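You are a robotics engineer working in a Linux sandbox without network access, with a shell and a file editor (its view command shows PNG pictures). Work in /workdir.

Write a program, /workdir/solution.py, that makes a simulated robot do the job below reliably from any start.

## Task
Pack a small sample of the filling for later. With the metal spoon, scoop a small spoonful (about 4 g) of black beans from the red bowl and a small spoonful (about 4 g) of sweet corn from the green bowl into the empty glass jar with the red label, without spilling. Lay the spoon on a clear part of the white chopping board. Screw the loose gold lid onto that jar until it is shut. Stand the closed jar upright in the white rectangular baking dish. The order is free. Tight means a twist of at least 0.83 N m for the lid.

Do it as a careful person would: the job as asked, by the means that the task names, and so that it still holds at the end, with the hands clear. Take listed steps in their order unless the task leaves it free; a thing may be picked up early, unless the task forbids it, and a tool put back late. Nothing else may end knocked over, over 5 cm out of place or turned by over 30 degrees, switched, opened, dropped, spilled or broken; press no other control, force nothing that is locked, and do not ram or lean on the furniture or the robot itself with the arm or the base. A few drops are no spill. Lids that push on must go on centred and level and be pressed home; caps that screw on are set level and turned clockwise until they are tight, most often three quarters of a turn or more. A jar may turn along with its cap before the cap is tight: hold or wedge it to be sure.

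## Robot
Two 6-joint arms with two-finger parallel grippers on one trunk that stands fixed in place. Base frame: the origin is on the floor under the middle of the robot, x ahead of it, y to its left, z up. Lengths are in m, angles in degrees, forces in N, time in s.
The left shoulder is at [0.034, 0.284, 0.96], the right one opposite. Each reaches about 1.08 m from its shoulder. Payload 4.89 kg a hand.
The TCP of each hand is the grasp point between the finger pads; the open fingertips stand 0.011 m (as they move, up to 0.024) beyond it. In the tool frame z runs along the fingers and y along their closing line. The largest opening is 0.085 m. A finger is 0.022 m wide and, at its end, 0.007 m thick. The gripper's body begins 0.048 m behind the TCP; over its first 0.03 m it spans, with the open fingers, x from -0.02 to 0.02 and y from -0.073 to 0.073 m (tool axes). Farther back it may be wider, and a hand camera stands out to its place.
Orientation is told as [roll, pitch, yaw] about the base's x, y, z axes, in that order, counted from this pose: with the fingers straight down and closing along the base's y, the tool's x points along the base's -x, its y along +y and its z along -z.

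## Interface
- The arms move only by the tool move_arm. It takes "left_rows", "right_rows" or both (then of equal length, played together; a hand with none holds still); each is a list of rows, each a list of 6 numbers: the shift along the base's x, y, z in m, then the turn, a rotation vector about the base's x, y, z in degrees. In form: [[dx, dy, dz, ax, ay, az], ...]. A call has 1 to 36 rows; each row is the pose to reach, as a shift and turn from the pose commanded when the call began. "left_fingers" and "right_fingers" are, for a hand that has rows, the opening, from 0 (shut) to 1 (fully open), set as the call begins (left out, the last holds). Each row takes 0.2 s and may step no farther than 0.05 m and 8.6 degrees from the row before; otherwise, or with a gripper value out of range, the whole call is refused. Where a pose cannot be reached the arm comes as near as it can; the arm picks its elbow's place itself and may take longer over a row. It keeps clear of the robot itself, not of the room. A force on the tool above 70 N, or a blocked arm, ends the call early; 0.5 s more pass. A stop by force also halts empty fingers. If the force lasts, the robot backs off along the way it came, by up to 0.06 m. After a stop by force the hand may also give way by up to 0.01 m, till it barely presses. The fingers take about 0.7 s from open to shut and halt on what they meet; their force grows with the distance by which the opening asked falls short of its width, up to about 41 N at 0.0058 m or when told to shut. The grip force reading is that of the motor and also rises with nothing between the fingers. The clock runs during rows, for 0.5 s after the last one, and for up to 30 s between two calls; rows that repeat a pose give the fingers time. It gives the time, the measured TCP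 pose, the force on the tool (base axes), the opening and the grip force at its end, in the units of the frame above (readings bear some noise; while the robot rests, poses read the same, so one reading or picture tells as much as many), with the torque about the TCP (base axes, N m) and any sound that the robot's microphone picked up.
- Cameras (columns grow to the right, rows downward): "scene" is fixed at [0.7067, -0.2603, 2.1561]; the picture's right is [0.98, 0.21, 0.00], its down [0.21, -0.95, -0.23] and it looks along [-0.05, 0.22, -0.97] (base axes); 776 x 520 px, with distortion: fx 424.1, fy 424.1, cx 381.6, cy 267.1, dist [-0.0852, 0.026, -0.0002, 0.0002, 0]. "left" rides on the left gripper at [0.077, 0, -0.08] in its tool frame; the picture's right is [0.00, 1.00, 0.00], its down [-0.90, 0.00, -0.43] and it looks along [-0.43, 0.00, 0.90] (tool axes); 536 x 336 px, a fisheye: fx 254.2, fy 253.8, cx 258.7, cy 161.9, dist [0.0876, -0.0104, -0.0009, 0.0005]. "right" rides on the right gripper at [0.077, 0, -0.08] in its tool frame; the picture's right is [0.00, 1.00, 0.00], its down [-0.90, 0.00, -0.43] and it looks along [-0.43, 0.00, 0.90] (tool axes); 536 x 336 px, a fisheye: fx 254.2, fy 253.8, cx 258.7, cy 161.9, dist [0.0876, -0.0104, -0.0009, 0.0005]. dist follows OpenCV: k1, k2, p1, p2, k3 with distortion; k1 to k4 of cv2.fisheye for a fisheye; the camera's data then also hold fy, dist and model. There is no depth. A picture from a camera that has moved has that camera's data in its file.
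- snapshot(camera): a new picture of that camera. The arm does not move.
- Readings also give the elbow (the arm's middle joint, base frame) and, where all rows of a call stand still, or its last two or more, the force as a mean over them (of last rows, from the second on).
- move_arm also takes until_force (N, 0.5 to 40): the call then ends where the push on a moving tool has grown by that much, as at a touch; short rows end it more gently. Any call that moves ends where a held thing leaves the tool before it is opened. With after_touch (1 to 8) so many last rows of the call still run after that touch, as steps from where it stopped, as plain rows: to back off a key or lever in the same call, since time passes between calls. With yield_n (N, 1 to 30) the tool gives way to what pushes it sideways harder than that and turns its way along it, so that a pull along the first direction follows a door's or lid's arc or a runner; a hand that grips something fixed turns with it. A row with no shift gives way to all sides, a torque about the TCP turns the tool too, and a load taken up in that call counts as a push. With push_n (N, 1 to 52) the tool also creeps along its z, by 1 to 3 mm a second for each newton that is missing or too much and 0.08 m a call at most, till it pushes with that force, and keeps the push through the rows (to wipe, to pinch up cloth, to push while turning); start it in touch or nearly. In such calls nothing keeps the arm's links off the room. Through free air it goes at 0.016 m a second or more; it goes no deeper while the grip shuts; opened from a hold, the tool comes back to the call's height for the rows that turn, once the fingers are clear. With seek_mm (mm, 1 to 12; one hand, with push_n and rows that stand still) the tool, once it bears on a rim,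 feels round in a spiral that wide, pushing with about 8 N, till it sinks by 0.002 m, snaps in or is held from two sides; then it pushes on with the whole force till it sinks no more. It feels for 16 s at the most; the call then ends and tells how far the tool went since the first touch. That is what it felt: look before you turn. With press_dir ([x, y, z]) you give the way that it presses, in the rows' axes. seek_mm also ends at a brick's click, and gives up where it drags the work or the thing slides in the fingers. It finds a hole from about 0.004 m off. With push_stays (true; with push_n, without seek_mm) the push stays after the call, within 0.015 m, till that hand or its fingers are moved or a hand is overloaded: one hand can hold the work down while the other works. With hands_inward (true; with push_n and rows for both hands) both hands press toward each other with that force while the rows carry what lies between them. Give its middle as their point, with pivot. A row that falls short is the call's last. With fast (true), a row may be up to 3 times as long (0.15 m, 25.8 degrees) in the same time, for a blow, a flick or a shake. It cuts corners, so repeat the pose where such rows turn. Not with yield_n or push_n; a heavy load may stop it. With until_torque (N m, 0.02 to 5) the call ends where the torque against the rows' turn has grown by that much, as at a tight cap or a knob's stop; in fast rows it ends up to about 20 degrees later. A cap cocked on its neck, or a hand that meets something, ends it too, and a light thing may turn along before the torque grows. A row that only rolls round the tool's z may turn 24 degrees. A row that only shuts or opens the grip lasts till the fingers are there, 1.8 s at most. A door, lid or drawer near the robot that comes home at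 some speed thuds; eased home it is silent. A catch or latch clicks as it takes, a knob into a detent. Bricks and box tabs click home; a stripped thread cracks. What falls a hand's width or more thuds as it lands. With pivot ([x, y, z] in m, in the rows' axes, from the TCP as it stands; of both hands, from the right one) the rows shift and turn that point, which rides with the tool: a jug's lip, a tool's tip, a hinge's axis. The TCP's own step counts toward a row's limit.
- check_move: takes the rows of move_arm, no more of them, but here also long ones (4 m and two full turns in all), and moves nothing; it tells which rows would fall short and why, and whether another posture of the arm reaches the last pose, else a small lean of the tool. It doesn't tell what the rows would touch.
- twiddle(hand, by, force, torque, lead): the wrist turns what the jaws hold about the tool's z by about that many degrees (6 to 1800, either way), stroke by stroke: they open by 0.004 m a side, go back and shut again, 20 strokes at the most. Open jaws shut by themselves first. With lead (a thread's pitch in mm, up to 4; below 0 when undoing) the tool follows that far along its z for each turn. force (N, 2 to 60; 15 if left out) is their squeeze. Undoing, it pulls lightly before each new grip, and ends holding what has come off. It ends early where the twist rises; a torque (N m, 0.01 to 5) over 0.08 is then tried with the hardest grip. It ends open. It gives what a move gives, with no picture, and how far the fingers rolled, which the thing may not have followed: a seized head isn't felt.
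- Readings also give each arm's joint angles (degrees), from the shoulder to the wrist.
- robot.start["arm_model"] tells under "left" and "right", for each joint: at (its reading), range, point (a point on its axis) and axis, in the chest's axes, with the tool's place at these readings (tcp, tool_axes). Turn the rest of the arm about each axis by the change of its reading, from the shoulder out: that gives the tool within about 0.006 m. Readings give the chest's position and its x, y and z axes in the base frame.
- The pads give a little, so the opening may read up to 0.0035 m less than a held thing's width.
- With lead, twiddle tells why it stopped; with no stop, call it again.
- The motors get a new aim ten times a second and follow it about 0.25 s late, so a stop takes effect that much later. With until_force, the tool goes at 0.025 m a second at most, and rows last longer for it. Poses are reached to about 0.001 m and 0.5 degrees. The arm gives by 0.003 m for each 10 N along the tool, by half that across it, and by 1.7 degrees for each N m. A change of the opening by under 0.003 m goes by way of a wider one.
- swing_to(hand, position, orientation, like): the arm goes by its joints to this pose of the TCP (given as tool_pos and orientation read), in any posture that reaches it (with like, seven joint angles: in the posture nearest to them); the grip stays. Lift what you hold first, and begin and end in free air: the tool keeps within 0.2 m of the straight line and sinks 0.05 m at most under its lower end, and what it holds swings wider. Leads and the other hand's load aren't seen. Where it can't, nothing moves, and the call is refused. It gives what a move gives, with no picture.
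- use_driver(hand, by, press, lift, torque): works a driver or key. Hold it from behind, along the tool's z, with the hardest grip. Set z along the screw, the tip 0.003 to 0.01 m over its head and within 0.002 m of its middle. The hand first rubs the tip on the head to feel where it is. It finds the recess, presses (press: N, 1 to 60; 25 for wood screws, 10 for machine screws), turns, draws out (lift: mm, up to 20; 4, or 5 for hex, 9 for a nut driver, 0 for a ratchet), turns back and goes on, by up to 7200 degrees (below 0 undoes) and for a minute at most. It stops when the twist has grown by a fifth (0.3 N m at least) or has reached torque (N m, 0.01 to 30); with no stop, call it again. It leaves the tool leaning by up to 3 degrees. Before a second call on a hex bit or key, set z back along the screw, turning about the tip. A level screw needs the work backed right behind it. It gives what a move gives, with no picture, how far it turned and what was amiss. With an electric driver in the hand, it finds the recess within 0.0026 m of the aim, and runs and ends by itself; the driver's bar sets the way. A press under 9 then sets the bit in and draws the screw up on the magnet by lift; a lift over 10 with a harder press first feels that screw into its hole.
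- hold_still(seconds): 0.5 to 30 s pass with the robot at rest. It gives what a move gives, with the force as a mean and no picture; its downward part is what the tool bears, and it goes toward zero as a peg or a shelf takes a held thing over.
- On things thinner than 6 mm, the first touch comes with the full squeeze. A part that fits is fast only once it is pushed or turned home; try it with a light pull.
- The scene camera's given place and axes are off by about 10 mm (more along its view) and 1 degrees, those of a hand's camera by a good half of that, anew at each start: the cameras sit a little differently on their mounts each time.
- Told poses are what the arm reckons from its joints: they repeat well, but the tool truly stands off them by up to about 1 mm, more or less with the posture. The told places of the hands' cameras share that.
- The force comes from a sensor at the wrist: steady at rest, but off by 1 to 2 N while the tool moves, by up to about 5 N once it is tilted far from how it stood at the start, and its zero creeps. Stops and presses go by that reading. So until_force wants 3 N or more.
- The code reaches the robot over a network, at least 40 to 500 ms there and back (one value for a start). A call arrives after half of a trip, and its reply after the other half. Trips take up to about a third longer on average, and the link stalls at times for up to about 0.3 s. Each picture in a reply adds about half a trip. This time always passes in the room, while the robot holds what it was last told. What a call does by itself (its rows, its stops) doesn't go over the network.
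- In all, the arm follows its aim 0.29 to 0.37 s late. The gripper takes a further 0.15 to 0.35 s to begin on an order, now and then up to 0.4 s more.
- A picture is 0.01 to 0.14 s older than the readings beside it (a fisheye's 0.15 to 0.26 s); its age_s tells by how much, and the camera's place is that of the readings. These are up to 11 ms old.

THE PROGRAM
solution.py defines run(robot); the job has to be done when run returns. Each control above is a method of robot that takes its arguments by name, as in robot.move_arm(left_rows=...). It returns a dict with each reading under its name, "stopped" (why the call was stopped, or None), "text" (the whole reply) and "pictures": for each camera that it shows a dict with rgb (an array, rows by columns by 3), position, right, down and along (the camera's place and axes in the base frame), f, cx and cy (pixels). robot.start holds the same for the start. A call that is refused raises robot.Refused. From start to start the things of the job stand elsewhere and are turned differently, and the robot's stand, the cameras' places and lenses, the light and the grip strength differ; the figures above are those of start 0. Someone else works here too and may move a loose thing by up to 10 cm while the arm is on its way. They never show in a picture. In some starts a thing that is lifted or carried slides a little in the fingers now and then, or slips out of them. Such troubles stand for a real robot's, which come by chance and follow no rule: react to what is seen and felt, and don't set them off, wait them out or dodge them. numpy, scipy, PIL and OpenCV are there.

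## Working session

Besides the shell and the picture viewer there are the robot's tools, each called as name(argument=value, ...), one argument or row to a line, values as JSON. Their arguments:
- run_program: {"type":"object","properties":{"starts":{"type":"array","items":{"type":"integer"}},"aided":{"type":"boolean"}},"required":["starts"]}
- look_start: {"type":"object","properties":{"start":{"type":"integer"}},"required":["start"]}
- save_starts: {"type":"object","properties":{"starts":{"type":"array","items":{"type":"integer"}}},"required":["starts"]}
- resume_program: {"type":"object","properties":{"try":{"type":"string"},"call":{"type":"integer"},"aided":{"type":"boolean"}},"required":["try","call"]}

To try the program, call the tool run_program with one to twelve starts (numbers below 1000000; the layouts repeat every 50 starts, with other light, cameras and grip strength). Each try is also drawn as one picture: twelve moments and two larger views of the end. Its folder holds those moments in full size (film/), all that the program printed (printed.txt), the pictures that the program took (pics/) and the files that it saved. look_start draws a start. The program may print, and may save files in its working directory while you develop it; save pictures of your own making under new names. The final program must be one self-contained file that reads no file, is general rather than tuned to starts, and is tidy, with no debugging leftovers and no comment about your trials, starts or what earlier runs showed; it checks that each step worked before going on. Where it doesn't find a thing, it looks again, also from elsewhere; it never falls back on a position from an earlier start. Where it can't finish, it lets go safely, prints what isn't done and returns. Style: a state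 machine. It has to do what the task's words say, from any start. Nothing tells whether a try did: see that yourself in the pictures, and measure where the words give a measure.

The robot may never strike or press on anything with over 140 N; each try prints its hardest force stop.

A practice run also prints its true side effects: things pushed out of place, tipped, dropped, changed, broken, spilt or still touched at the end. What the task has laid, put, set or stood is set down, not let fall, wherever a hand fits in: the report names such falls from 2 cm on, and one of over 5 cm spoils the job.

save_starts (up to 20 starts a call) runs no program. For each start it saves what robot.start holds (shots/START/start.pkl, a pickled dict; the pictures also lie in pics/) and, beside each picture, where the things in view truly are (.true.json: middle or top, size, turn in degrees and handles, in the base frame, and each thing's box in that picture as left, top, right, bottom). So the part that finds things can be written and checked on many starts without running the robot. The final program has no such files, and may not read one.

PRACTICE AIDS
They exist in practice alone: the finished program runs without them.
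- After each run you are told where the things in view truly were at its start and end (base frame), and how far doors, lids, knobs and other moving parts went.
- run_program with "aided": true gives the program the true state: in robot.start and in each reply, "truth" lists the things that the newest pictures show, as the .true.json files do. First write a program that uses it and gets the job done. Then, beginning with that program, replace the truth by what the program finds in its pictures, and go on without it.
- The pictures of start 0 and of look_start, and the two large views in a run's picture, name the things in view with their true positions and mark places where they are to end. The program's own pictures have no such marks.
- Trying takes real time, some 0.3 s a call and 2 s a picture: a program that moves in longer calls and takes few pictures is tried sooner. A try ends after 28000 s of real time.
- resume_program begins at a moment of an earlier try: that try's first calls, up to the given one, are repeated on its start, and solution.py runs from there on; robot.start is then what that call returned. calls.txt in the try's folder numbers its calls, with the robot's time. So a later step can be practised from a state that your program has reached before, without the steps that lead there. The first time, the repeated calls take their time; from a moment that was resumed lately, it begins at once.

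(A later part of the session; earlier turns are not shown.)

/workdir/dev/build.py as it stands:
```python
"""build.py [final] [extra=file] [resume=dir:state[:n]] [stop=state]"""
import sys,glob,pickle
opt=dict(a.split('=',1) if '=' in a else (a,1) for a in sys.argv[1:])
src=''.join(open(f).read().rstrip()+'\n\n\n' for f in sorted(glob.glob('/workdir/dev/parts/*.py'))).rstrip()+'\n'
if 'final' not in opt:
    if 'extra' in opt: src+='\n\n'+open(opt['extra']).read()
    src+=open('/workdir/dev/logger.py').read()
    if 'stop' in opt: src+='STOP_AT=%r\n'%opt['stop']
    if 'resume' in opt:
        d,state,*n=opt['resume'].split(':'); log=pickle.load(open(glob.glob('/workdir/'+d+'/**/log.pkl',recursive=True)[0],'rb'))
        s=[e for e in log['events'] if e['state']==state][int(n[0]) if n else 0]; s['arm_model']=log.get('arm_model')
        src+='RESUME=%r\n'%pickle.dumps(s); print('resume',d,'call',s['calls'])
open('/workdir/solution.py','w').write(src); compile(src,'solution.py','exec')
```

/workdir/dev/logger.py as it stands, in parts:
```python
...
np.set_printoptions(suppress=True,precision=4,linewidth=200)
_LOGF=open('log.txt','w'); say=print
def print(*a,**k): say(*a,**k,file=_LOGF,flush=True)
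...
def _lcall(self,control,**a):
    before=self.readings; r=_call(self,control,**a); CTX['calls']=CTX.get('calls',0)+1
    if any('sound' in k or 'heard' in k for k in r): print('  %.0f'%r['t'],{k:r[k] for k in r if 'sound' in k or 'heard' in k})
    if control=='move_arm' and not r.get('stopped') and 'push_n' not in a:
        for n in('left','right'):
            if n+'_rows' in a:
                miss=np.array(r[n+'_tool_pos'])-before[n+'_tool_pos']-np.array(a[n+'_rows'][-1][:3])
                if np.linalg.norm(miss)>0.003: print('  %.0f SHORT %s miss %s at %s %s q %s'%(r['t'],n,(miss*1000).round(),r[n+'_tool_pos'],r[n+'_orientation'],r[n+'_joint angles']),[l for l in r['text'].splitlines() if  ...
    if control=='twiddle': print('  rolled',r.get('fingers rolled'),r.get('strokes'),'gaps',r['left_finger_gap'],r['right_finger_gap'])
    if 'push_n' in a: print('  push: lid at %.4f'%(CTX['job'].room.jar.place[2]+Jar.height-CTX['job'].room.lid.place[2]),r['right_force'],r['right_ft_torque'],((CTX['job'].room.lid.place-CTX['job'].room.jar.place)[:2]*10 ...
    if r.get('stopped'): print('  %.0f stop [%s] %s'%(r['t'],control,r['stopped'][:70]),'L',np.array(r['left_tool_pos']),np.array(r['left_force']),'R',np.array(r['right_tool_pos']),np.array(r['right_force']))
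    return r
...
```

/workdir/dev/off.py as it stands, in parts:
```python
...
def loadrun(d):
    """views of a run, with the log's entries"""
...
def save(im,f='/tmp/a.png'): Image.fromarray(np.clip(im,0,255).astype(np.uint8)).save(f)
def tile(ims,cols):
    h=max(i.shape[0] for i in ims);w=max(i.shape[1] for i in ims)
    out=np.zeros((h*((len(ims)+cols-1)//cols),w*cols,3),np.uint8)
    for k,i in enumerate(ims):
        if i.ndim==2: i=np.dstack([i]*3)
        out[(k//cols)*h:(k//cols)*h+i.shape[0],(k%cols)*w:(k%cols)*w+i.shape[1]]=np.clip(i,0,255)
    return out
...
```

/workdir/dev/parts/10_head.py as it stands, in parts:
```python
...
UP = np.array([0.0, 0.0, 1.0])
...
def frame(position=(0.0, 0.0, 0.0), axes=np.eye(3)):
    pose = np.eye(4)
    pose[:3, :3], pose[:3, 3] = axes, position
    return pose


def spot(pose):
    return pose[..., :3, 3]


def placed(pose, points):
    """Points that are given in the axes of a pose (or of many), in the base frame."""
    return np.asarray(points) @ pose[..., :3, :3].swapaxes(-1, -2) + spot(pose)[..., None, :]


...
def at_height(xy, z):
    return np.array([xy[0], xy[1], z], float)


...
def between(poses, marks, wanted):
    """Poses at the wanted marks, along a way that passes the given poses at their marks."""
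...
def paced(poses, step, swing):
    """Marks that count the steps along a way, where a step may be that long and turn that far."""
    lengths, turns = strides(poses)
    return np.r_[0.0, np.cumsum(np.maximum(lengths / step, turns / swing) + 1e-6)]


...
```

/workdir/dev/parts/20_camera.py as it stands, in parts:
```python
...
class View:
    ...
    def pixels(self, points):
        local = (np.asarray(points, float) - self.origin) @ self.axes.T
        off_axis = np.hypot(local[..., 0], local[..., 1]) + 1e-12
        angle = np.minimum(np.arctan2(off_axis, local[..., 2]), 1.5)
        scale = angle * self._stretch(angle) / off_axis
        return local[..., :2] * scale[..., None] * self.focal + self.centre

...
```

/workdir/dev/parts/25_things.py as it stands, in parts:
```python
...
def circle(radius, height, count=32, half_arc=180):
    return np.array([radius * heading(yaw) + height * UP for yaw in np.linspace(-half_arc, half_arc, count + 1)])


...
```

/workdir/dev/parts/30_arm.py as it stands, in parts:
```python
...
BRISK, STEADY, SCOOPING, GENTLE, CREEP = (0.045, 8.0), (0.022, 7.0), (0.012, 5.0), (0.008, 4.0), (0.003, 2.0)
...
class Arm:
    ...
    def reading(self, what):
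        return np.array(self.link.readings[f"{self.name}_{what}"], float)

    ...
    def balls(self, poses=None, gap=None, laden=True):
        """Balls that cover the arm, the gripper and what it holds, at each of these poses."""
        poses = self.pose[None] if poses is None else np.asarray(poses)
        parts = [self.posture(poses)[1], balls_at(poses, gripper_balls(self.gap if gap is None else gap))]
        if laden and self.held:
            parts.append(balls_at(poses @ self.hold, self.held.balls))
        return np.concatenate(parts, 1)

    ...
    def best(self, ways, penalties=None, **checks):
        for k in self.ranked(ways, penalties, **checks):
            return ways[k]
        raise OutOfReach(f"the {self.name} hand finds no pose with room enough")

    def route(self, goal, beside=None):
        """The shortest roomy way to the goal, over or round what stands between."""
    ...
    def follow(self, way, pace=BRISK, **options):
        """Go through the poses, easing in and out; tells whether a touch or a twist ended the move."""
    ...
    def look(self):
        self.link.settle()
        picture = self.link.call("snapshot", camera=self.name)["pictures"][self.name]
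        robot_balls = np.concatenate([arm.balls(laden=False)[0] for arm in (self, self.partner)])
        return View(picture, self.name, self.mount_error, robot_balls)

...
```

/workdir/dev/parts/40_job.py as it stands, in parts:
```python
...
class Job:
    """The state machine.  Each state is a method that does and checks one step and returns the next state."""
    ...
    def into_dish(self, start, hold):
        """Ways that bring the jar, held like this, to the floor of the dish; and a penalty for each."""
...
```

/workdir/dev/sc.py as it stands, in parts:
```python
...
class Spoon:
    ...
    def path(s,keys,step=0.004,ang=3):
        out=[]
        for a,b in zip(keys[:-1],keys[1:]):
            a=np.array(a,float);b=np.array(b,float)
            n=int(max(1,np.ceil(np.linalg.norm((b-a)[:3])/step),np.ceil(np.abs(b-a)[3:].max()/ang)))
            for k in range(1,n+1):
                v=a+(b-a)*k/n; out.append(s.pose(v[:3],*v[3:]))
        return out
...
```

View /tmp/a.png

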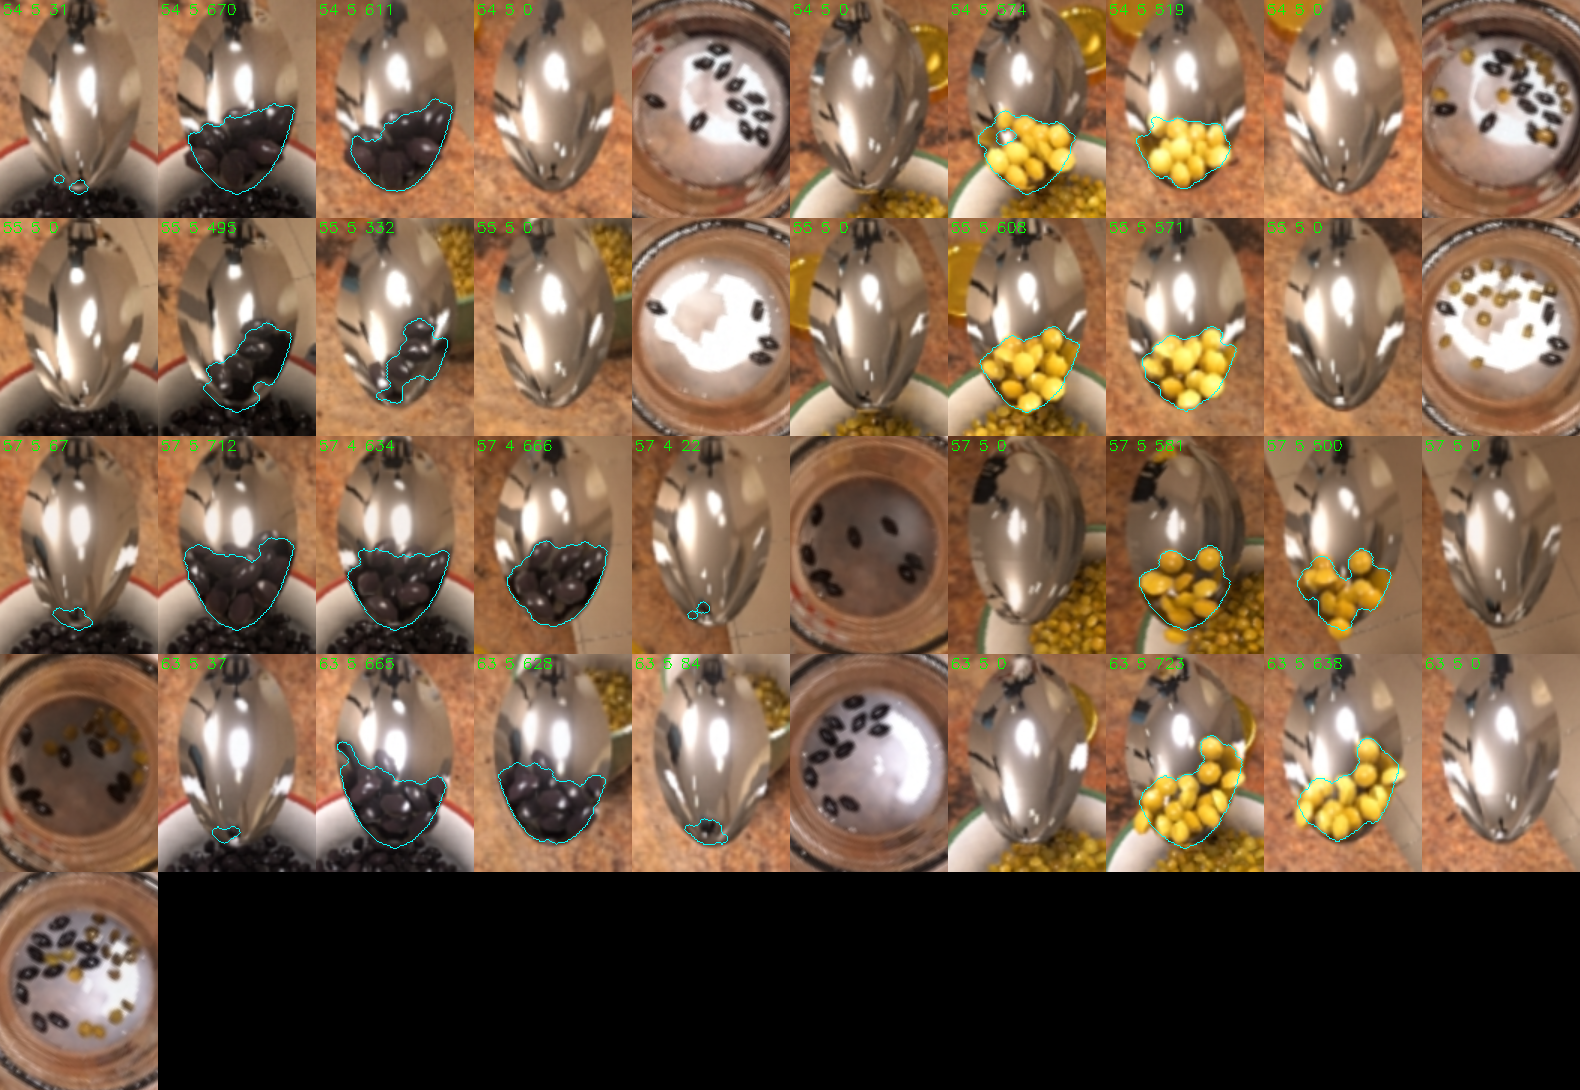

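```bash
cd /workdir && sed -n '118,126p' runs/021_start55/calls.txt | cut -c1-400; sed -n '/== give_up/,$p' $(find runs/021_start55 -name log.txt) | cut -c1-250; tail -30 $(find runs/021_start55 -name log.txt) | cut -c1-200; python3 - <<'E'
import sys; sys.path.insert(0,'/workdir/dev')
exec(open('/workdir/dev/off.py').read())
vs,log=loadrun('runs/021_start55')
for i in (41,42,43): print([t for t in vs[i].log['truth'] if t['name']=='sauce jar'], spot(vs[i].log['belief']['jar']), spot(vs[i].log['right']['pose']))
save(tile([vs[i].rgb for i in (41,42,43,44)],2))
E
```

```text
118 300.2 s move_arm
119 301.8 s move_arm
120 306.3 s move_arm
121 310.7 s move_arm
122 311.4 s snapshot
123 314.3 s move_arm
124 316.7 s move_arm
125 318.4 s move_arm
126 320.1 s move_arm
== give_up t=547 call=224
Not done: jar in the dish
end t=547
  371 SHORT left miss [-1.  0. 21.] at [0.9041, 0.171, 1.0533] [-1.0, -52.7, 1.0] q [9.8, 39.4, 0.0, 76.0, 167.7, 97.6, 6.6] ["left joints allow a turn about the tool's z of: [180.0, -170.0]"]
carry_jar: the left arm fell short of its goal
== recover t=371 call=153
  374 SHORT left miss [  2.  -0. -21.] at [0.9057, 0.1707, 1.0722] [0.4, -55.1, -0.3] q [10.0, 38.8, 0.0, 75.7, 169.2, 98.4, 5.6] ["left joints allow a turn about the tool's z of: [180.0, -170.0]"]
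== carry_jar t=374 call=154
  377 locate dish True views [49] best 1.02 rest 1.02 1.02 0.65 [0.9304 0.1742] 99 err [-0.6 -3.8]
  381 SHORT left miss [-2.  0. 21.] at [0.9039, 0.1706, 1.0532] [-1.5, -52.5, 1.2] q [9.6, 39.3, 0.0, 76.1, 167.6, 97.0, 6.6] ["left joints allow a turn about the tool's z of: [180.0, -170.0]"]
carry_jar: the left arm fell short of its goal
== recover t=381 call=158
  383 SHORT left miss [  1.  -0. -21.] at [0.9054, 0.1705, 1.0719] [-0.1, -55.2, -0.2] q [9.9, 38.7, 0.0, 75.9, 169.4, 97.8, 5.5] ["left joints allow a turn about the tool's z of: [180.0, -170.0]"]
== carry_jar t=383 call=159
  385 stop [move_arm] stopped in row 3 (left hand): the held thing left the tool; the comman L [0.9047 0.1709 1.0924] [-1.3 -0.5  0.1] R [ 0.8233 -0.0139  1.1552] [-0.7  2.7  1. ]
carry_jar: the jar has left the left hand
== recover t=385 call=160
  393 locate jar False views [50] best 0.56 rest 0.56 0.54 0.49 
  396 locate jar False views [50, 51] best 0.48 rest 0.47 0.36 0.24 
  399 locate jar False views [51, 52] best 0.46 rest 0.45 0.33 0.24 
  412 locate jar False views [52, 53] best 0.42 rest 0.41 0.27 0.19 
  454 locate jar False views [60, 61] best 0.40 rest 0.40 0.33 0.31 
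  495 locate jar False views [68, 69] best 0.40 rest 0.39 0.35 0.29 
  533 locate jar False views [76, 77] best 0.53 rest 0.53 0.37 0.36 
recover: the jar is nowhere to be seen
== recover t=533 call=219
== grip_jar t=533 call=219
  538 locate dish True views [78] best 1.12 rest 0.64 0.64 0.62 [0.93  0.178] 100 err [-1. -0.]
  547 own view 79 0.17 off [ 15.  -12.    1.5] true off [-13.6  61.6]
grip_jar: the jar is not in front of the hand
== give_up t=547 call=224
Not done: jar in the dish
end t=547
[{'name': 'sauce jar', 'centre': [0.702, 0.043, 0.989], 'size': [0.076, 0.076, 0.158], 'yaw': -36.0, 'tilt': 0, 'foot_top_z': [0.91, 1.068]}] [0.7002 0.0441 0.9094] [ 0.3901 -0.4797  1.2397]
[{'name': 'sauce jar', 'centre': [0.852, 0.168, 1.03], 'size': [0.076, 0.076, 0.158], 'yaw': -51.0, 'tilt': 57, 'foot_top_z': [0.942, 1.118]}] [0.91   0.1759 0.9953] [ 0.8745 -0.0309  1.1547]
[{'name': 'sauce jar', 'centre': [0.853, 0.164, 1.03], 'size': [0.076, 0.076, 0.158], 'yaw': -51.0, 'tilt': 57, 'foot_top_z': [0.942, 1.117]}] [0.9111 0.1703 0.9954] [ 0.8232 -0.014   1.1555]
```

View /tmp/a.png

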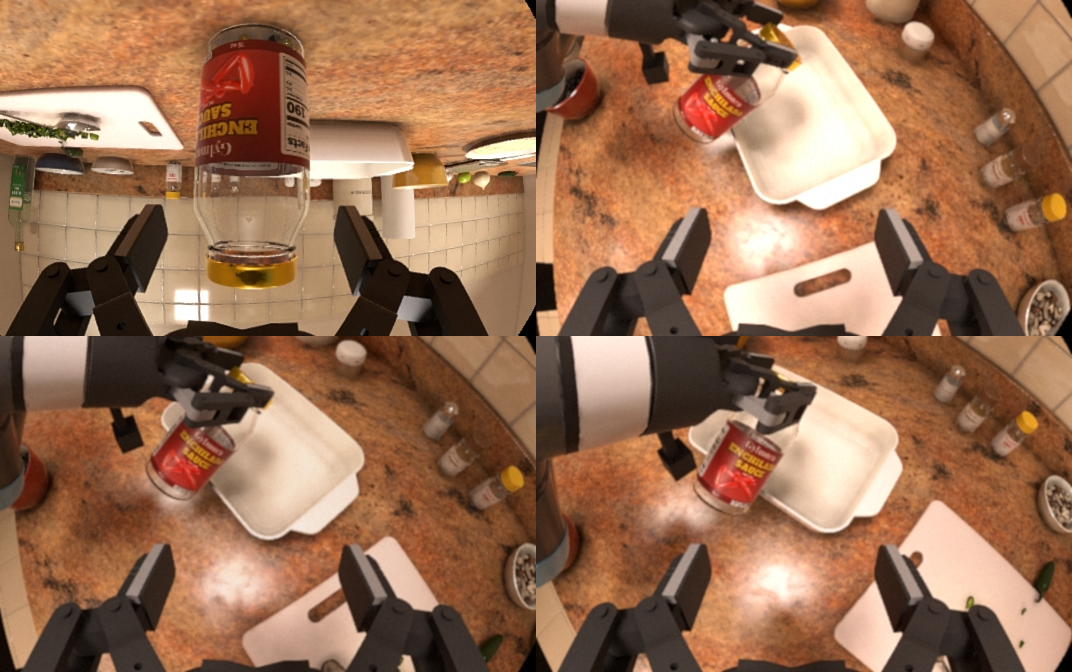

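View /workdir/runs/021_start55/film.png

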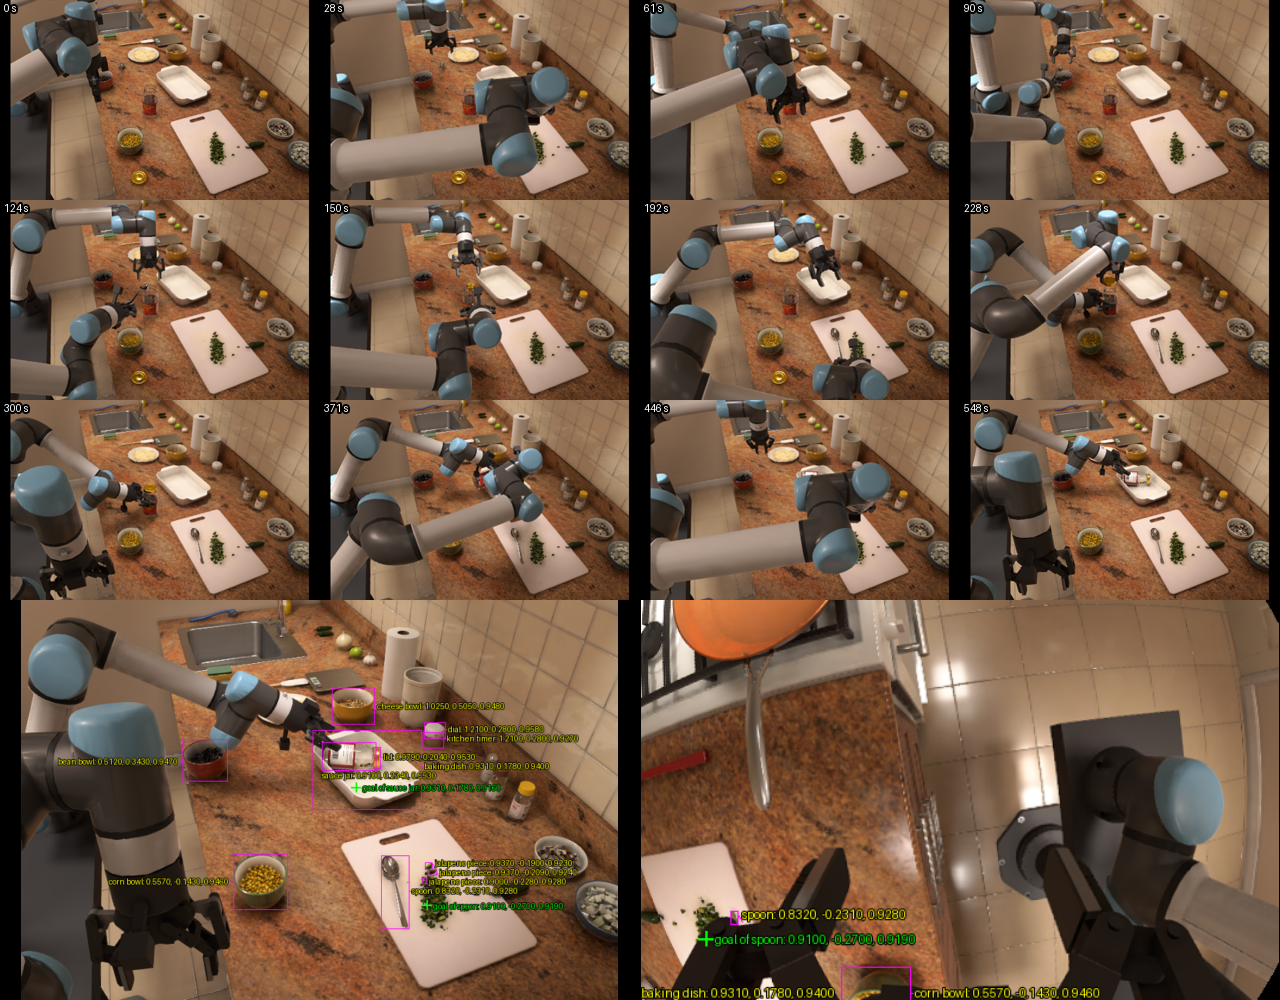

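```bash
cd /workdir && sed -n '/== hold_jar/,/== grip_jar/p' $(find runs/021_start54 -name log.txt) | cut -c1-210; for d in 57 63; do sed -n '/== hold_jar/,/== tighten/p' $(find runs/021_start$d -name log.txt) | cut -c1-150; done
python3 - <<'E'
p='/workdir/dev/logger.py'; s=open(p).read()
s=s.replace("    if control=='twiddle': print(","""    if control!='snapshot':
        for n in('left','right'):
            if n+'_rows' in a or a.get('hand')==n: say(CTX['calls'],'%.1f'%r['t'],TAG[0],n,len(a.get(n+'_rows',[])),'row',np.round(a.get(n+'_rows',[[0]])[-1],4),{k:v for k,v in a.items() if 'rows' not in k},'->',r[n+'_tool_pos'],r[n+'_orientation'],'F',r[n+'_force'],r[n+'_ft_torque'],'gap',r[n+'_finger_gap'],r[n+'_finger_force'],r.get('stopped') or '',file=_TRACE,flush=True)
    if control=='twiddle': print(""")
s=s.replace("_LOGF=open('log.txt','w');","_LOGF=open('log.txt','w'); _TRACE=open('trace.txt','w');")
open(p,'w').write(s)
E
cat > dev/x_probe.py <<'E'
def carry_jar(self):
    jar = self.room.jar; arm = jar.carrier
    *_, above, down = arm.best(*self.into_dish(arm.pose, arm.hold), laden=False)
    way = arm.route(above, arm.partner.balls()[0]); marks = paced(way, 0.025, 8)
    for pose in between(way, marks, np.arange(1, marks[-1] + 1)):
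        arm.follow([pose], STEADY); arm.look(); print(spot(arm.pose), arm.gap, arm.reading('force'), arm.reading('ft_torque'))
    return None
Job.carry_jar=carry_jar
E
python3 dev/build.py extra=dev/x_probe.py resume=runs/021_start55:set_lid
```

```text
== hold_jar t=198 call=82
  206 own view 36 0.83 off [3.  0.  1.5] true off [ 3.5 -0.9]
  209 own view 37 0.69 off [-3.   1.   1.5] true off [ 2.3 -0.9]
== pick_lid t=214 call=88
  218 locate lid True views [38] best 1.12 rest 1.12 1.12 0.10 [ 0.4962 -0.249 ] 0 err [-3.8  1. ]
== set_lid t=226 call=94
  236 stop [move_arm] stopped in row 6 (right hand): the force on the tool changed by as muc L [0.579  0.0883 0.9981] [-0.2  1.  -2.2] R [0.5786 0.0842 1.0891] [0.  0.6 0.7]
  push: lid at -0.0000 [-6.0, 4.8, 8.4] [-0.03, 0.31, -0.09] [3.6 2.5]
  255 SHORT right miss [ 2. -2. -4.] at [0.5852, 0.0838, 1.0966] [0.0, -0.2, 90.0] q [33.1, 31.6, 0.0, 56.0, 87.7, 89.8, -56.9] ["right joints allow a turn about the tool's z of: [230.0, -110.0]"]
  258 stop [move_arm] stopped in row 5 (right hand): the force on the tool changed by as muc L [0.579  0.0882 0.998 ] [ 0.   0.3 -1.7] R [0.5786 0.0836 1.0887] [-0.2  0.   1.1]
  push: lid at 0.0004 [-5.7, 3.7, 6.6] [0.05, 0.23, -0.08] [3.6 2.8]
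  276 SHORT right miss [ 3. -2. -4.] at [0.5854, 0.0844, 1.0967] [0.2, -0.3, 90.0] q [33.1, 31.8, 0.0, 55.6, 87.5, 89.7, -56.9] ["right joints allow a turn about the tool's z of: [230.0, -110.0]"]
== retake_lid t=276 call=103
retake_lid: the right hand finds no clear route
== recover t=278 call=104
== set_lid t=281 call=105
  287 stop [move_arm] stopped in row 5 (right hand): the force on the tool changed by as muc L [0.579  0.0883 0.9981] [-0.5  0.9 -2.3] R [0.5789 0.0837 1.0885] [ 0.1 -0.1  0.5]
  push: lid at 0.0039 [0.9, 1.7, 7.1] [0.06, -0.08, 0.0] [-2.5 -5.4]
  305 SHORT right miss [-0. -0. -4.] at [0.576, 0.078, 1.0925] [-0.2, 1.1, 88.3] q [33.6, 30.4, 0.0, 58.3, 88.3, 91.1, -54.7] ["right joints allow a turn about the tool's z of: [230.0, -120.0]"]
  308 stop [move_arm] stopped in row 6 (right hand): the force on the tool changed by as muc L [0.5789 0.0884 0.998 ] [-0.2  0.2 -2.1] R [0.5779 0.0834 1.0878] [-0.2  0.5  0.2]
  push: lid at 0.0068 [-5.0, -3.1, 7.7] [0.12, 0.09, 0.08] [-0.1 -5.2]
  push: lid at 0.0069 [-7.1, -0.9, 5.7] [0.08, -0.04, 0.05] [-1.3 -5.1]
  push: lid at 0.0067 [-8.4, 1.5, 6.0] [-0.03, -0.05, 0.05] [-1.5 -3.8]
  push: lid at 0.0069 [-6.5, 4.4, 6.8] [-0.1, -0.07, 0.03] [-1.5 -3.1]
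  push: lid at 0.0069 [-3.7, 3.6, 5.4] [-0.09, 0.04, 0.02] [-0.5 -2.6]
== tighten t=335 call=117
  341 SHORT right miss [ 2. -3. -3.] at [0.5804, 0.079, 1.0771] [0.0, 0.1, -0.1] q [33.1, 30.7, 0.0, 60.2, 90.8, 89.9, 33.1] ["right joints allow a turn about the tool's z of: [140.0, -200.0]"]
  rolled 245.0 4 gaps 0.0732 0.074
  370 stop [twiddle] the twist at the wrist rose to the torque asked for L [0.5787 0.0884 0.9985] [-1.1  0.4 -2.5] R [0.5764 0.0797 1.0759] [ 0.   0.7 -0.4]
== grip_jar t=380 call=125
== hold_jar t=228 call=85
  235 own view 38 0.81 off [ 0. -2.  0.] true off [-1.1 -1. ]
  238 own view 39 0.80 off [0. 0. 0.] true off [-1.1  1. ]
== pick_lid t=244 call=91
  248 locate lid True views [40] best 1.06 rest 1.06 1.05 0.40 [ 0.5978 -0.3   ] 0 err [-2.2  0. ]
== set_lid t=257 call=97
  267 stop [move_arm] stopped in row 6 (right hand): the force on the tool changed by as muc L [ 0.5334 -0.1908  0.9992] [ 0.3 -1.6 -1.8] R [ 0.5375 -
  push: lid at 0.0082 [-0.3, -0.4, 0.9] [-0.01, -0.07, -0.02] [-0.4 -1.4]
  270 stop [move_arm] stopped in row 1 (right hand): it sank and bears again, or is held fro L [ 0.5333 -0.1907  0.9992] [-0.2 -0.4 -1.4] R [ 0.5372 -
  push: lid at 0.0087 [-3.7, -0.5, 4.4] [-0.04, -0.08, 0.07] [-1.1 -1.4]
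  push: lid at 0.0090 [-5.4, 0.9, 5.3] [-0.29, 0.08, 0.04] [-1.8 -0.9]
  push: lid at 0.0098 [-4.1, 3.5, 5.5] [-0.23, 0.14, 0.06] [-1.6 -0.4]
  push: lid at 0.0101 [-1.5, 5.1, 5.4] [-0.03, 0.33, 0.04] [-1.1  0.5]
== tighten t=280 call=105
== hold_jar t=214 call=81
  221 own view 36 0.71 off [0.  1.  1.5] true off [1.8 0.1]
  224 own view 37 0.75 off [ 0.  -1.   1.5] true off [ 1.8 -0.9]
== pick_lid t=230 call=87
  234 locate lid True views [38] best 1.13 rest 1.13 1.13 0.10 [ 0.5955 -0.3497] 0 err [-4.5  0.3]
== set_lid t=243 call=93
  253 stop [move_arm] stopped in row 5 (right hand): the force on the tool changed by as muc L [ 0.6081 -0.0074  0.9989] [-1.1  0.   0.1] R [ 0.6112 -
  push: lid at 0.0082 [0.1, -2.1, 5.9] [0.04, 0.05, -0.02] [ 2.2 -4.7]
  push: lid at 0.0085 [-5.2, -0.4, 5.6] [-0.17, -0.22, 0.09] [ 1.  -4.1]
  push: lid at 0.0091 [-6.9, 4.0, 6.0] [-0.44, 0.06, 0.09] [-0.7 -3.2]
  push: lid at 0.0093 [-5.5, 7.4, 4.1] [-0.22, 0.34, 0.09] [-0.4 -1.7]
  push: lid at 0.0103 [-2.6, 11.4, 5.9] [0.16, 0.12, 0.06] [ 1.3 -0.5]
== tighten t=280 call=101
resume runs/021_start55 call 93
```

```bash
cd /workdir && cat > /tmp/t44.py <<'E'
import sys; sys.path.insert(0,'/workdir/dev')
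exec(open('/workdir/dev/off.py').read())
ims=[]; keep=[]
for d in sorted(glob.glob('runs/021*')+glob.glob('runs/017*')):
    vs,log=loadrun(d)
    for v in vs:
        t=[x for x in v.log['truth'] or [] if x['name']=='lid' and x['centre'][0]<0.8]
        if v.tag=='pick_lid' and t and not v.log['right']['held']:
            P=frame(at_height(t[0]['centre'],v.log['counter'])); keep.append((d[-2:],v.file,v.log,P))
            c=v.pixels(spot(P)+0.007*UP).astype(int); im=cv2.resize(v.rgb[c[1]-66:c[1]+66,c[0]-66:c[0]+66],None,fx=3,fy=3,interpolation=cv2.INTER_CUBIC)
            for r,z,col in ((0.0295,0.0135,(0,255,255)),(0.0242,0.0145,(0,0,255)),(0.0305,0.001,(255,0,255))):
                for p in v.pixels(placed(P,circle(r,z,48))): cv2.circle(im,tuple(((p-c+66+0.5)*3).astype(int)),1,col,-1)
            ims.append(im); break
pickle.dump(keep,open('/tmp/lidviews.pkl','wb'))
save(tile(ims,4))
E
python3 /tmp/t44.py
```

```text
(no output)
```

View /tmp/a.png

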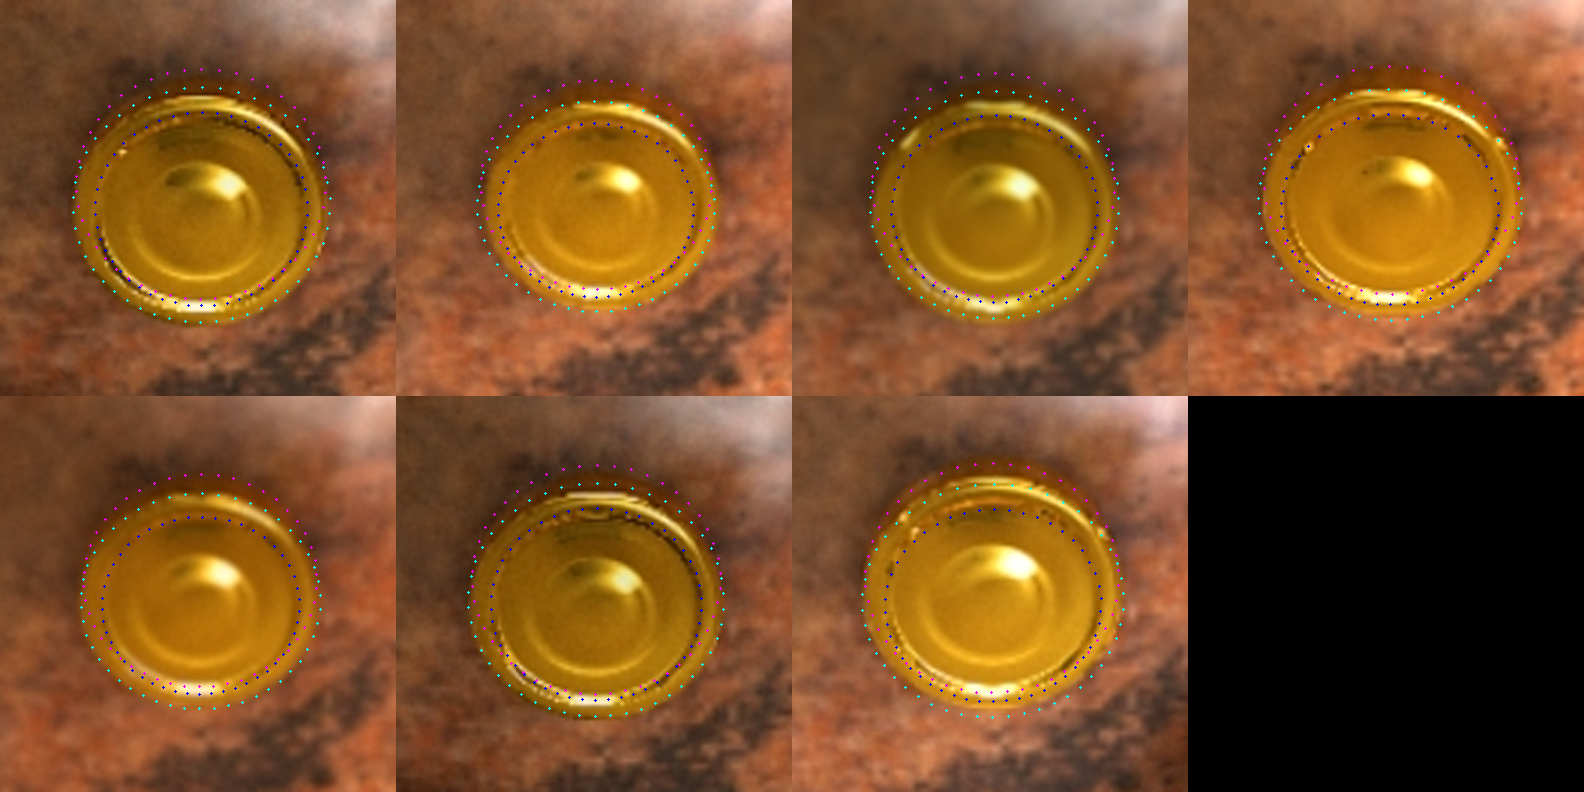

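resume_program(
  try="021_start55",
  call=93,
  aided=true,
)

```text
start 55: the program ran to its end; ended at 361 s after 63 calls; force stops 0; side effects: sauce jar is still touched; picture: runs/022_start55/film.png
truly, at the start (base frame, m): spoon middle [0.637, 0.455, 0.919], turned 77.0 degrees; bean bowl middle [0.512, 0.343, 0.947], turned 96.0 degrees; sauce jar middle [0.702, 0.042, 0.989], turned -40.0 degrees; corn bowl middle [0.557, -0.143, 0.946], turned -174.0 degrees; chopping board top [0.91, -0.27, 0.919], turned -88.0 degrees; dish top [0.931, 0.178, 0.916], turned -80.0 degrees; lid middle [0.55, -0.3, 0.917], turned -90.0 degrees
truly, at the end (base frame, m): spoon middle [0.832, -0.231, 0.928], turned 77.0 degrees; bean bowl middle [0.512, 0.343, 0.947], turned 96.0 degrees; sauce jar middle [0.913, 0.174, 1.074], turned -22.0 degrees; corn bowl middle [0.557, -0.143, 0.946], turned -174.0 degrees; chopping board top [0.91, -0.27, 0.919], turned -88.0 degrees; dish top [0.931, 0.178, 0.916], turned -80.0 degrees; lid middle [0.913, 0.174, 1.15], turned 107.0 degrees; baking dish middle [0.931, 0.178, 0.94], turned -80.0 degrees; dial middle [1.21, 0.28, 0.958], turned to 0.0 degrees (shut 0.0, open 355.0); kitchen timer middle [1.21, 0.28, 0.927], turned -80.0 degrees; cheese bowl middle [1.025, 0.505, 0.948], turned -90.0 degrees; lid middle [1.235, -0.015, 1.004], turned -102.0 degrees; jalapeno piece middle [0.937, -0.19, 0.923], turned -90.0 degrees; salt shaker middle [1.265, 0.06, 0.954], turned -90.0 degrees; cumin jar middle [1.235, -0.015, 0.96], turned -102.0 degrees; jalapeno piece middle [0.937, -0.209, 0.924], turned -90.0 degrees
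truly, parts that move: top drawer unit drawer slides from 0 (shut) to 475 (open) mm: 0 at the start, 0 to 0 on the way, 0 at the end; dial turns from 0 (shut) to 355 (open) degrees: 0 at the start, 0 to 0 on the way, 0 at the end
['beans in the jar', 'corn in the jar', 'lid tight', 'spoon on the board']
```

```bash
cd /workdir; cat $(find runs/022_start55 -name trace.txt) | sed -n '1,34p' | cut -c1-260; sed -n '/== carry_jar/,$p' $(find runs/022_start55 -name log.txt) | cut -c1-200
```

```text
94 228.2 set_lid right 25 row [ 0.1547  0.3435  0.158   0.0003 -0.157  89.8   ] {} -> [0.702, 0.0436, 1.1195] [-0.1, -0.1, 89.9] F [-0.1, 0.2, -0.1] [-0.02, -0.04, 0.0] gap 0.0608 45.3 
95 229.9 set_lid right 5 row [-0.0012 -0.0008 -0.0228 -0.     -0.     -0.    ] {} -> [0.7007, 0.0427, 1.0969] [-0.1, -0.2, 89.8] F [-0.3, -0.1, 0.2] [-0.01, -0.04, 0.02] gap 0.0608 45.7 
96 231.8 set_lid right 10 row [ 0.0001  0.0001 -0.0212 -0.1     0.0003  0.1   ] {'until_force': 5} -> [0.7006, 0.0421, 1.0906] [0.0, -0.1, 89.8] F [-0.3, -0.2, 0.2] [0.02, -0.03, 0.0] gap 0.0608 45.6 stopped in row 6 (right hand): the force on the tool changed
97 238.7 set_lid right 1 row [0. 0. 0. 0. 0. 0.] {'push_n': 15, 'seek_mm': 5} -> [0.7027, 0.0397, 1.0831] [0.1, 0.1, 89.7] F [0.5, -0.3, 0.7] [-0.03, 0.0, 0.0] gap 0.0608 45.6 stopped in row 1 (right hand): it sank and bears again, or is held from two sides; t
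98 241.0 set_lid right 8 row [ -0.       0.0005   0.       0.       0.     -45.    ] {'push_n': 6, 'until_torque': 0.5} -> [0.7019, 0.0401, 1.0825] [0.1, 0.1, 45.0] F [-3.3, -0.2, 5.9] [-0.05, 0.04, 0.06] gap 0.0608 45.8 
99 243.3 set_lid right 8 row [  0.0004   0.0004   0.       0.      -0.     -45.    ] {'push_n': 6, 'until_torque': 0.5} -> [0.7016, 0.0415, 1.0821] [0.1, 0.2, -0.2] F [-5.1, 1.2, 4.4] [-0.04, 0.01, 0.06] gap 0.0608 45.6 
100 245.7 set_lid right 8 row [  0.0005   0.      -0.      -0.0785   0.0003 -44.9999] {'push_n': 6, 'until_torque': 0.5} -> [0.7017, 0.0424, 1.0816] [0.2, 0.1, -45.0] F [-2.9, 5.0, 4.3] [-0.17, 0.0, 0.09] gap 0.0608 45.2 
101 248.0 set_lid right 8 row [  0.0004  -0.0004   0.       0.0555   0.0555 -44.9999] {'push_n': 6, 'until_torque': 0.5} -> [0.703, 0.0424, 1.0811] [0.2, 0.4, -90.1] F [-1.3, 6.9, 5.9] [-0.12, -0.02, 0.06] gap 0.0608 45.4 
102 250.4 tighten right 1 row [0. 0. 0. 0. 0. 0.] {'right_fingers': 1.0} -> [0.7023, 0.0438, 1.0811] [0.2, 0.0, -90.1] F [0.1, -0.1, 0.0] [0.01, 0.01, 0.0] gap 0.0851 0.0 
103 254.0 tighten right 14 row [ 0.0001 -0.0016 -0.     -0.157   0.1573 90.0999] {} -> [0.7043, 0.0387, 1.0786] [0.0, 0.3, -0.4] F [-0.1, -0.1, 0.4] [0.02, -0.01, 0.01] gap 0.0851 0.1 
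104 270.5 tighten right 0 row [0] {'hand': 'right', 'by': 720, 'force': 40, 'torque': 1.05, 'lead': 3} -> [0.7027, 0.0416, 1.0796] [-0.3, 0.2, -88.8] F [-0.5, 0.1, -0.1] [-0.03, -0.09, 0.01] gap 0.0736 0.1 the twist at the wrist rose to the torque asked for
105 271.9 tighten right 1 row [0. 0. 0. 0. 0. 0.] {'right_fingers': 1.0} -> [0.7027, 0.0416, 1.0795] [-0.3, 0.2, -88.8] F [-0.4, 0.0, 0.1] [-0.02, -0.06, 0.01] gap 0.0851 0.0 
106 273.4 tighten right 4 row [ 0.0002 -0.0001  0.04    0.      0.      0.    ] {} -> [0.7031, 0.0407, 1.1197] [-0.3, 0.2, -88.8] F [-0.5, 0.3, -0.6] [-0.05, -0.06, -0.02] gap 0.0851 0.0 
107 277.4 tighten right 16 row [-0.313  -0.5207  0.1198  0.      0.      0.    ] {} -> [0.3898, -0.4797, 1.2395] [-0.3, 0.4, -88.8] F [0.2, 0.4, 0.3] [-0.07, 0.04, -0.01] gap 0.0851 0.0 
108 278.8 tighten left 1 row [0. 0. 0. 0. 0. 0.] {'left_fingers': 1.0} -> [0.6974, 0.0422, 0.9982] [-0.2, -70.1, 10.1] F [-1.8, -0.2, 0.6] [0.03, 0.21, -0.07] gap 0.0851 0.1 
109 280.7 tighten left 6 row [-0.0787 -0.0137  0.0289 -0.      0.     -0.    ] {} -> [0.6191, 0.0284, 1.0276] [-0.2, -70.1, 10.1] F [-1.3, 0.3, 0.1] [0.05, 0.17, -0.14] gap 0.0851 0.1 
110 286.1 grip_jar left 23 row [   0.2134    0.3188    0.0933 -117.567    54.9845   65.0144] {} -> [0.8323, 0.3477, 1.1211] [-0.1, 46.6, 119.7] F [-0.8, -0.9, 0.1] [0.16, -0.02, 0.08] gap 0.0851 0.1 
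112 288.6 grip_jar right 3 row [-0.0001  0.      0.      0.     -0.     -0.    ] {} -> [0.3902, -0.48, 1.2395] [-0.4, 0.3, -88.8] F [-0.5, 0.5, 0.0] [-0.08, -0.08, -0.01] gap 0.0851 0.0 
113 293.6 grip_jar left 21 row [ -0.2051  -0.3186  -0.0665 103.4584 -48.4003 -76.1106] {'left_fingers': 1.0} -> [0.6263, 0.0291, 1.0546] [-0.6, -54.6, 10.6] F [-1.6, 0.0, 0.6] [0.01, 0.12, -0.06] gap 0.0851 0.0 
115 296.3 grip_jar left 5 row [ 0.0247  0.0062 -0.0171  0.4118 -0.3317 -0.1097] {} -> [0.6515, 0.0343, 1.0372] [-0.3, -55.2, 10.4] F [-1.8, 0.0, 0.6] [0.01, 0.1, -0.07] gap 0.0851 0.1 
117 299.3 grip_jar left 7 row [ 0.0439  0.0088 -0.0312  0.1335  0.2272 -0.154 ] {} -> [0.6957, 0.0437, 1.0057] [-0.1, -55.0, 9.9] F [-1.7, -0.1, 0.9] [0.01, 0.15, -0.04] gap 0.0851 0.1 
118 301.5 grip_jar left 1 row [0. 0. 0. 0. 0. 0.] {'left_fingers': 0.0} -> [0.6956, 0.0433, 1.0058] [0.3, -55.1, 9.5] F [-1.7, -0.9, 0.7] [0.01, 0.16, -0.05] gap 0.0733 45.1 
119 303.0 grip_jar left 4 row [ 0.     0.     0.015 -0.    -0.     0.   ] {} -> [0.6962, 0.0436, 1.0206] [0.3, -55.1, 9.5] F [-1.3, -0.1, -2.6] [0.05, 0.07, -0.07] gap 0.0733 45.2 
120 306.1 carry_jar left 4 row [ 0.     0.     0.025 -0.    -0.     0.   ] {} -> [0.6946, 0.0435, 1.0511] [0.0, -55.5, 9.8] F [-5.0, 0.2, 11.1] [0.13, 0.14, -0.17] gap 0.0413 34.8 
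121 307.9 recover left 1 row [0. 0. 0. 0. 0. 0.] {'left_fingers': 0.8388235294117646} -> [0.6959, 0.0437, 1.0455] [0.6, -55.0, 9.3] F [-1.1, -0.2, 0.4] [0.04, 0.13, -0.03] gap 0.0712 0.0 
122 309.8 recover left 6 row [-0.0605 -0.0107  0.043   0.     -0.     -0.    ] {} -> [0.6352, 0.0329, 1.089] [0.6, -55.1, 9.3] F [-0.7, -0.1, 0.6] [0.03, 0.19, -0.05] gap 0.0712 0.0 
123 314.4 recover left 19 row [  0.0316   0.1403   0.1093 -83.6927  53.1799  73.2997] {} -> [0.6672, 0.1738, 1.1987] [0.1, 35.2, 105.1] F [-0.4, -0.9, -0.1] [0.14, -0.04, 0.02] gap 0.0712 0.0 
125 317.8 grip_jar left 8 row [  0.1654   0.1742  -0.0778 -10.8998  -4.6079  14.913 ] {} -> [0.8327, 0.3478, 1.1203] [-0.2, 47.1, 120.0] F [-0.6, -1.4, 0.5] [0.26, 0.03, 0.12] gap 0.0712 0.1 
127 320.9 grip_jar right 6 row [ -0.0001   0.       0.       0.       0.     -30.    ] {} -> [0.3902, -0.4799, 1.2395] [-0.4, 0.2, -118.9] F [-0.2, 0.6, 0.0] [-0.1, -0.04, 0.0] gap 0.0851 0.0 
128 326.3 grip_jar left 23 row [ -0.1669  -0.2808  -0.0651  98.7306 -68.803  -88.1532] {'left_fingers': 1.0} -> [0.6651, 0.0668, 1.0555] [0.1, -55.1, -10.0] F [-1.2, -0.1, 0.9] [0.08, 0.18, -0.01] gap 0.0851 0.1 
130 329.0 grip_jar left 5 row [ 0.0244 -0.0054 -0.0175 -0.0391  0.1084 -0.082 ] {} -> [0.6898, 0.0615, 1.0381] [0.0, -55.1, -9.9] F [-1.6, -0.6, 0.6] [0.11, 0.09, 0.08] gap 0.0851 0.0 
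132 332.0 grip_jar left 7 row [ 0.0441 -0.0079 -0.0316  0.0173  0.0985 -0.1   ] {} -> [0.7336, 0.0531, 1.0062] [0.0, -55.1, -9.9] F [-1.3, -0.4, 0.6] [0.09, 0.14, 0.05] gap 0.0851 0.1 
133 333.9 grip_jar left 1 row [0. 0. 0. 0. 0. 0.] {'left_fingers': 0.0} -> [0.7335, 0.0531, 1.0065] [0.1, -55.2, -10.0] F [-1.5, -0.2, 0.4] [0.09, 0.09, 0.01] gap 0.0752 45.1 
134 335.5 grip_jar left 4 row [0.    0.    0.015 0.    0.    0.   ] {} -> [0.7341, 0.0532, 1.0213] [0.0, -55.1, -9.9] F [-1.0, -0.5, -2.6] [0.11, 0.09, 0.03] gap 0.0752 45.3 
== carry_jar t=303 call=119
  306 SHORT left miss [-2. -0.  6.] at [0.6946, 0.0435, 1.0511] [0.0, -55.5, 9.8] q [30.2, 27.5, 0.0, 97.2, 172.8, 122.0, 25.4] ["left joints allow a turn about the tool's z of: [200.0, -150.0]"]
carry_jar: the jar has left the left hand
== recover t=306 call=120
  308 SHORT left miss [ 1.  0. -6.] at [0.6959, 0.0437, 1.0455] [0.6, -55.0, 9.3] q [30.1, 27.9, 0.0, 97.2, 172.5, 121.9, 25.4] ["left joints allow a turn about the tool's z of: [200.0, -150.0]"]
  314 locate jar True views [3] best 1.05 rest 1.05 0.71 0.71 [0.7403 0.0535] 0 err [-0.7  2.5]
== grip_jar t=314 call=124
  318 locate dish True views [4] best 1.14 rest 1.14 1.14 0.72 [0.9305 0.1791] 100 err [-0.5  1.1]
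  326 own view 5 0.75 off [ 0. -1.  0.] true off [ 1.2 -2.3]
  329 own view 6 0.72 off [0.  0.  1.5] true off [ 1.2 -1.3]
== carry_jar t=336 call=134
  337 held jar off [ 1.8 -0.5  0.9] tilt 0 gap 0.0752
[0.7337 0.0534 1.0461] 0.0752 [-1.1 -0.8 -2.2] [0.12 0.11 0.08]
  340 held jar off [ 1.1 -0.5  0.1] tilt 0 gap 0.0752
[0.7344 0.0533 1.0709] 0.0752 [-1.4 -0.7 -2.5] [0.1  0.06 0.06]
  342 held jar off [ 1.6 -0.3  0.2] tilt 0 gap 0.0752
[0.7459 0.0611 1.0828] 0.0752 [-1.4 -0.5 -2.5] [0.11 0.05 0.04]
  344 held jar off [ 1.6 -1.1 -0.3] tilt 0 gap 0.0749
[0.767  0.0767 1.0833] 0.0749 [-1.6 -0.8 -2.1] [0.11 0.1  0.07]
  346 held jar off [ 1.6 -1.  -0.3] tilt 0 gap 0.0749
[0.787  0.0914 1.0843] 0.0749 [-1.6 -1.3 -2.1] [0.16 0.08 0.13]
  349 held jar off [ 1.6 -1.4 -0.4] tilt 0 gap 0.0749
[0.8069 0.1057 1.0863] 0.0749 [-1.5 -0.8 -2.2] [0.11 0.08 0.08]
  351 held jar off [ 1.7 -1.1 -0.5] tilt 0 gap 0.0749
[0.8278 0.1202 1.0875] 0.0749 [-1.6 -0.9 -1.8] [0.11 0.13 0.09]
  354 held jar off [ 1.9 -0.7  0.4] tilt 0 gap 0.0749
[0.8474 0.1346 1.0885] 0.0749 [-1.2 -0.8 -2.2] [0.11 0.12 0.06]
  356 held jar off [ 1.3 -1.1 -0.3] tilt 1 gap 0.0749
[0.8683 0.1489 1.0903] 0.0749 [-1.8 -0.7 -2.2] [0.08 0.07 0.05]
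  358 held jar off [ 1.7 -1.8 -0.6] tilt 0 gap 0.0749
[0.8876 0.1644 1.0915] 0.0749 [-1.3 -0.5 -1.9] [0.08 0.14 0.03]
  360 held jar off [ 2.3 -1.1 -1. ] tilt 0 gap 0.0749
[0.9041 0.1744 1.093 ] 0.0749 [-1.7 -0.7 -2.1] [0.08 0.09 0.04]
end t=360
```

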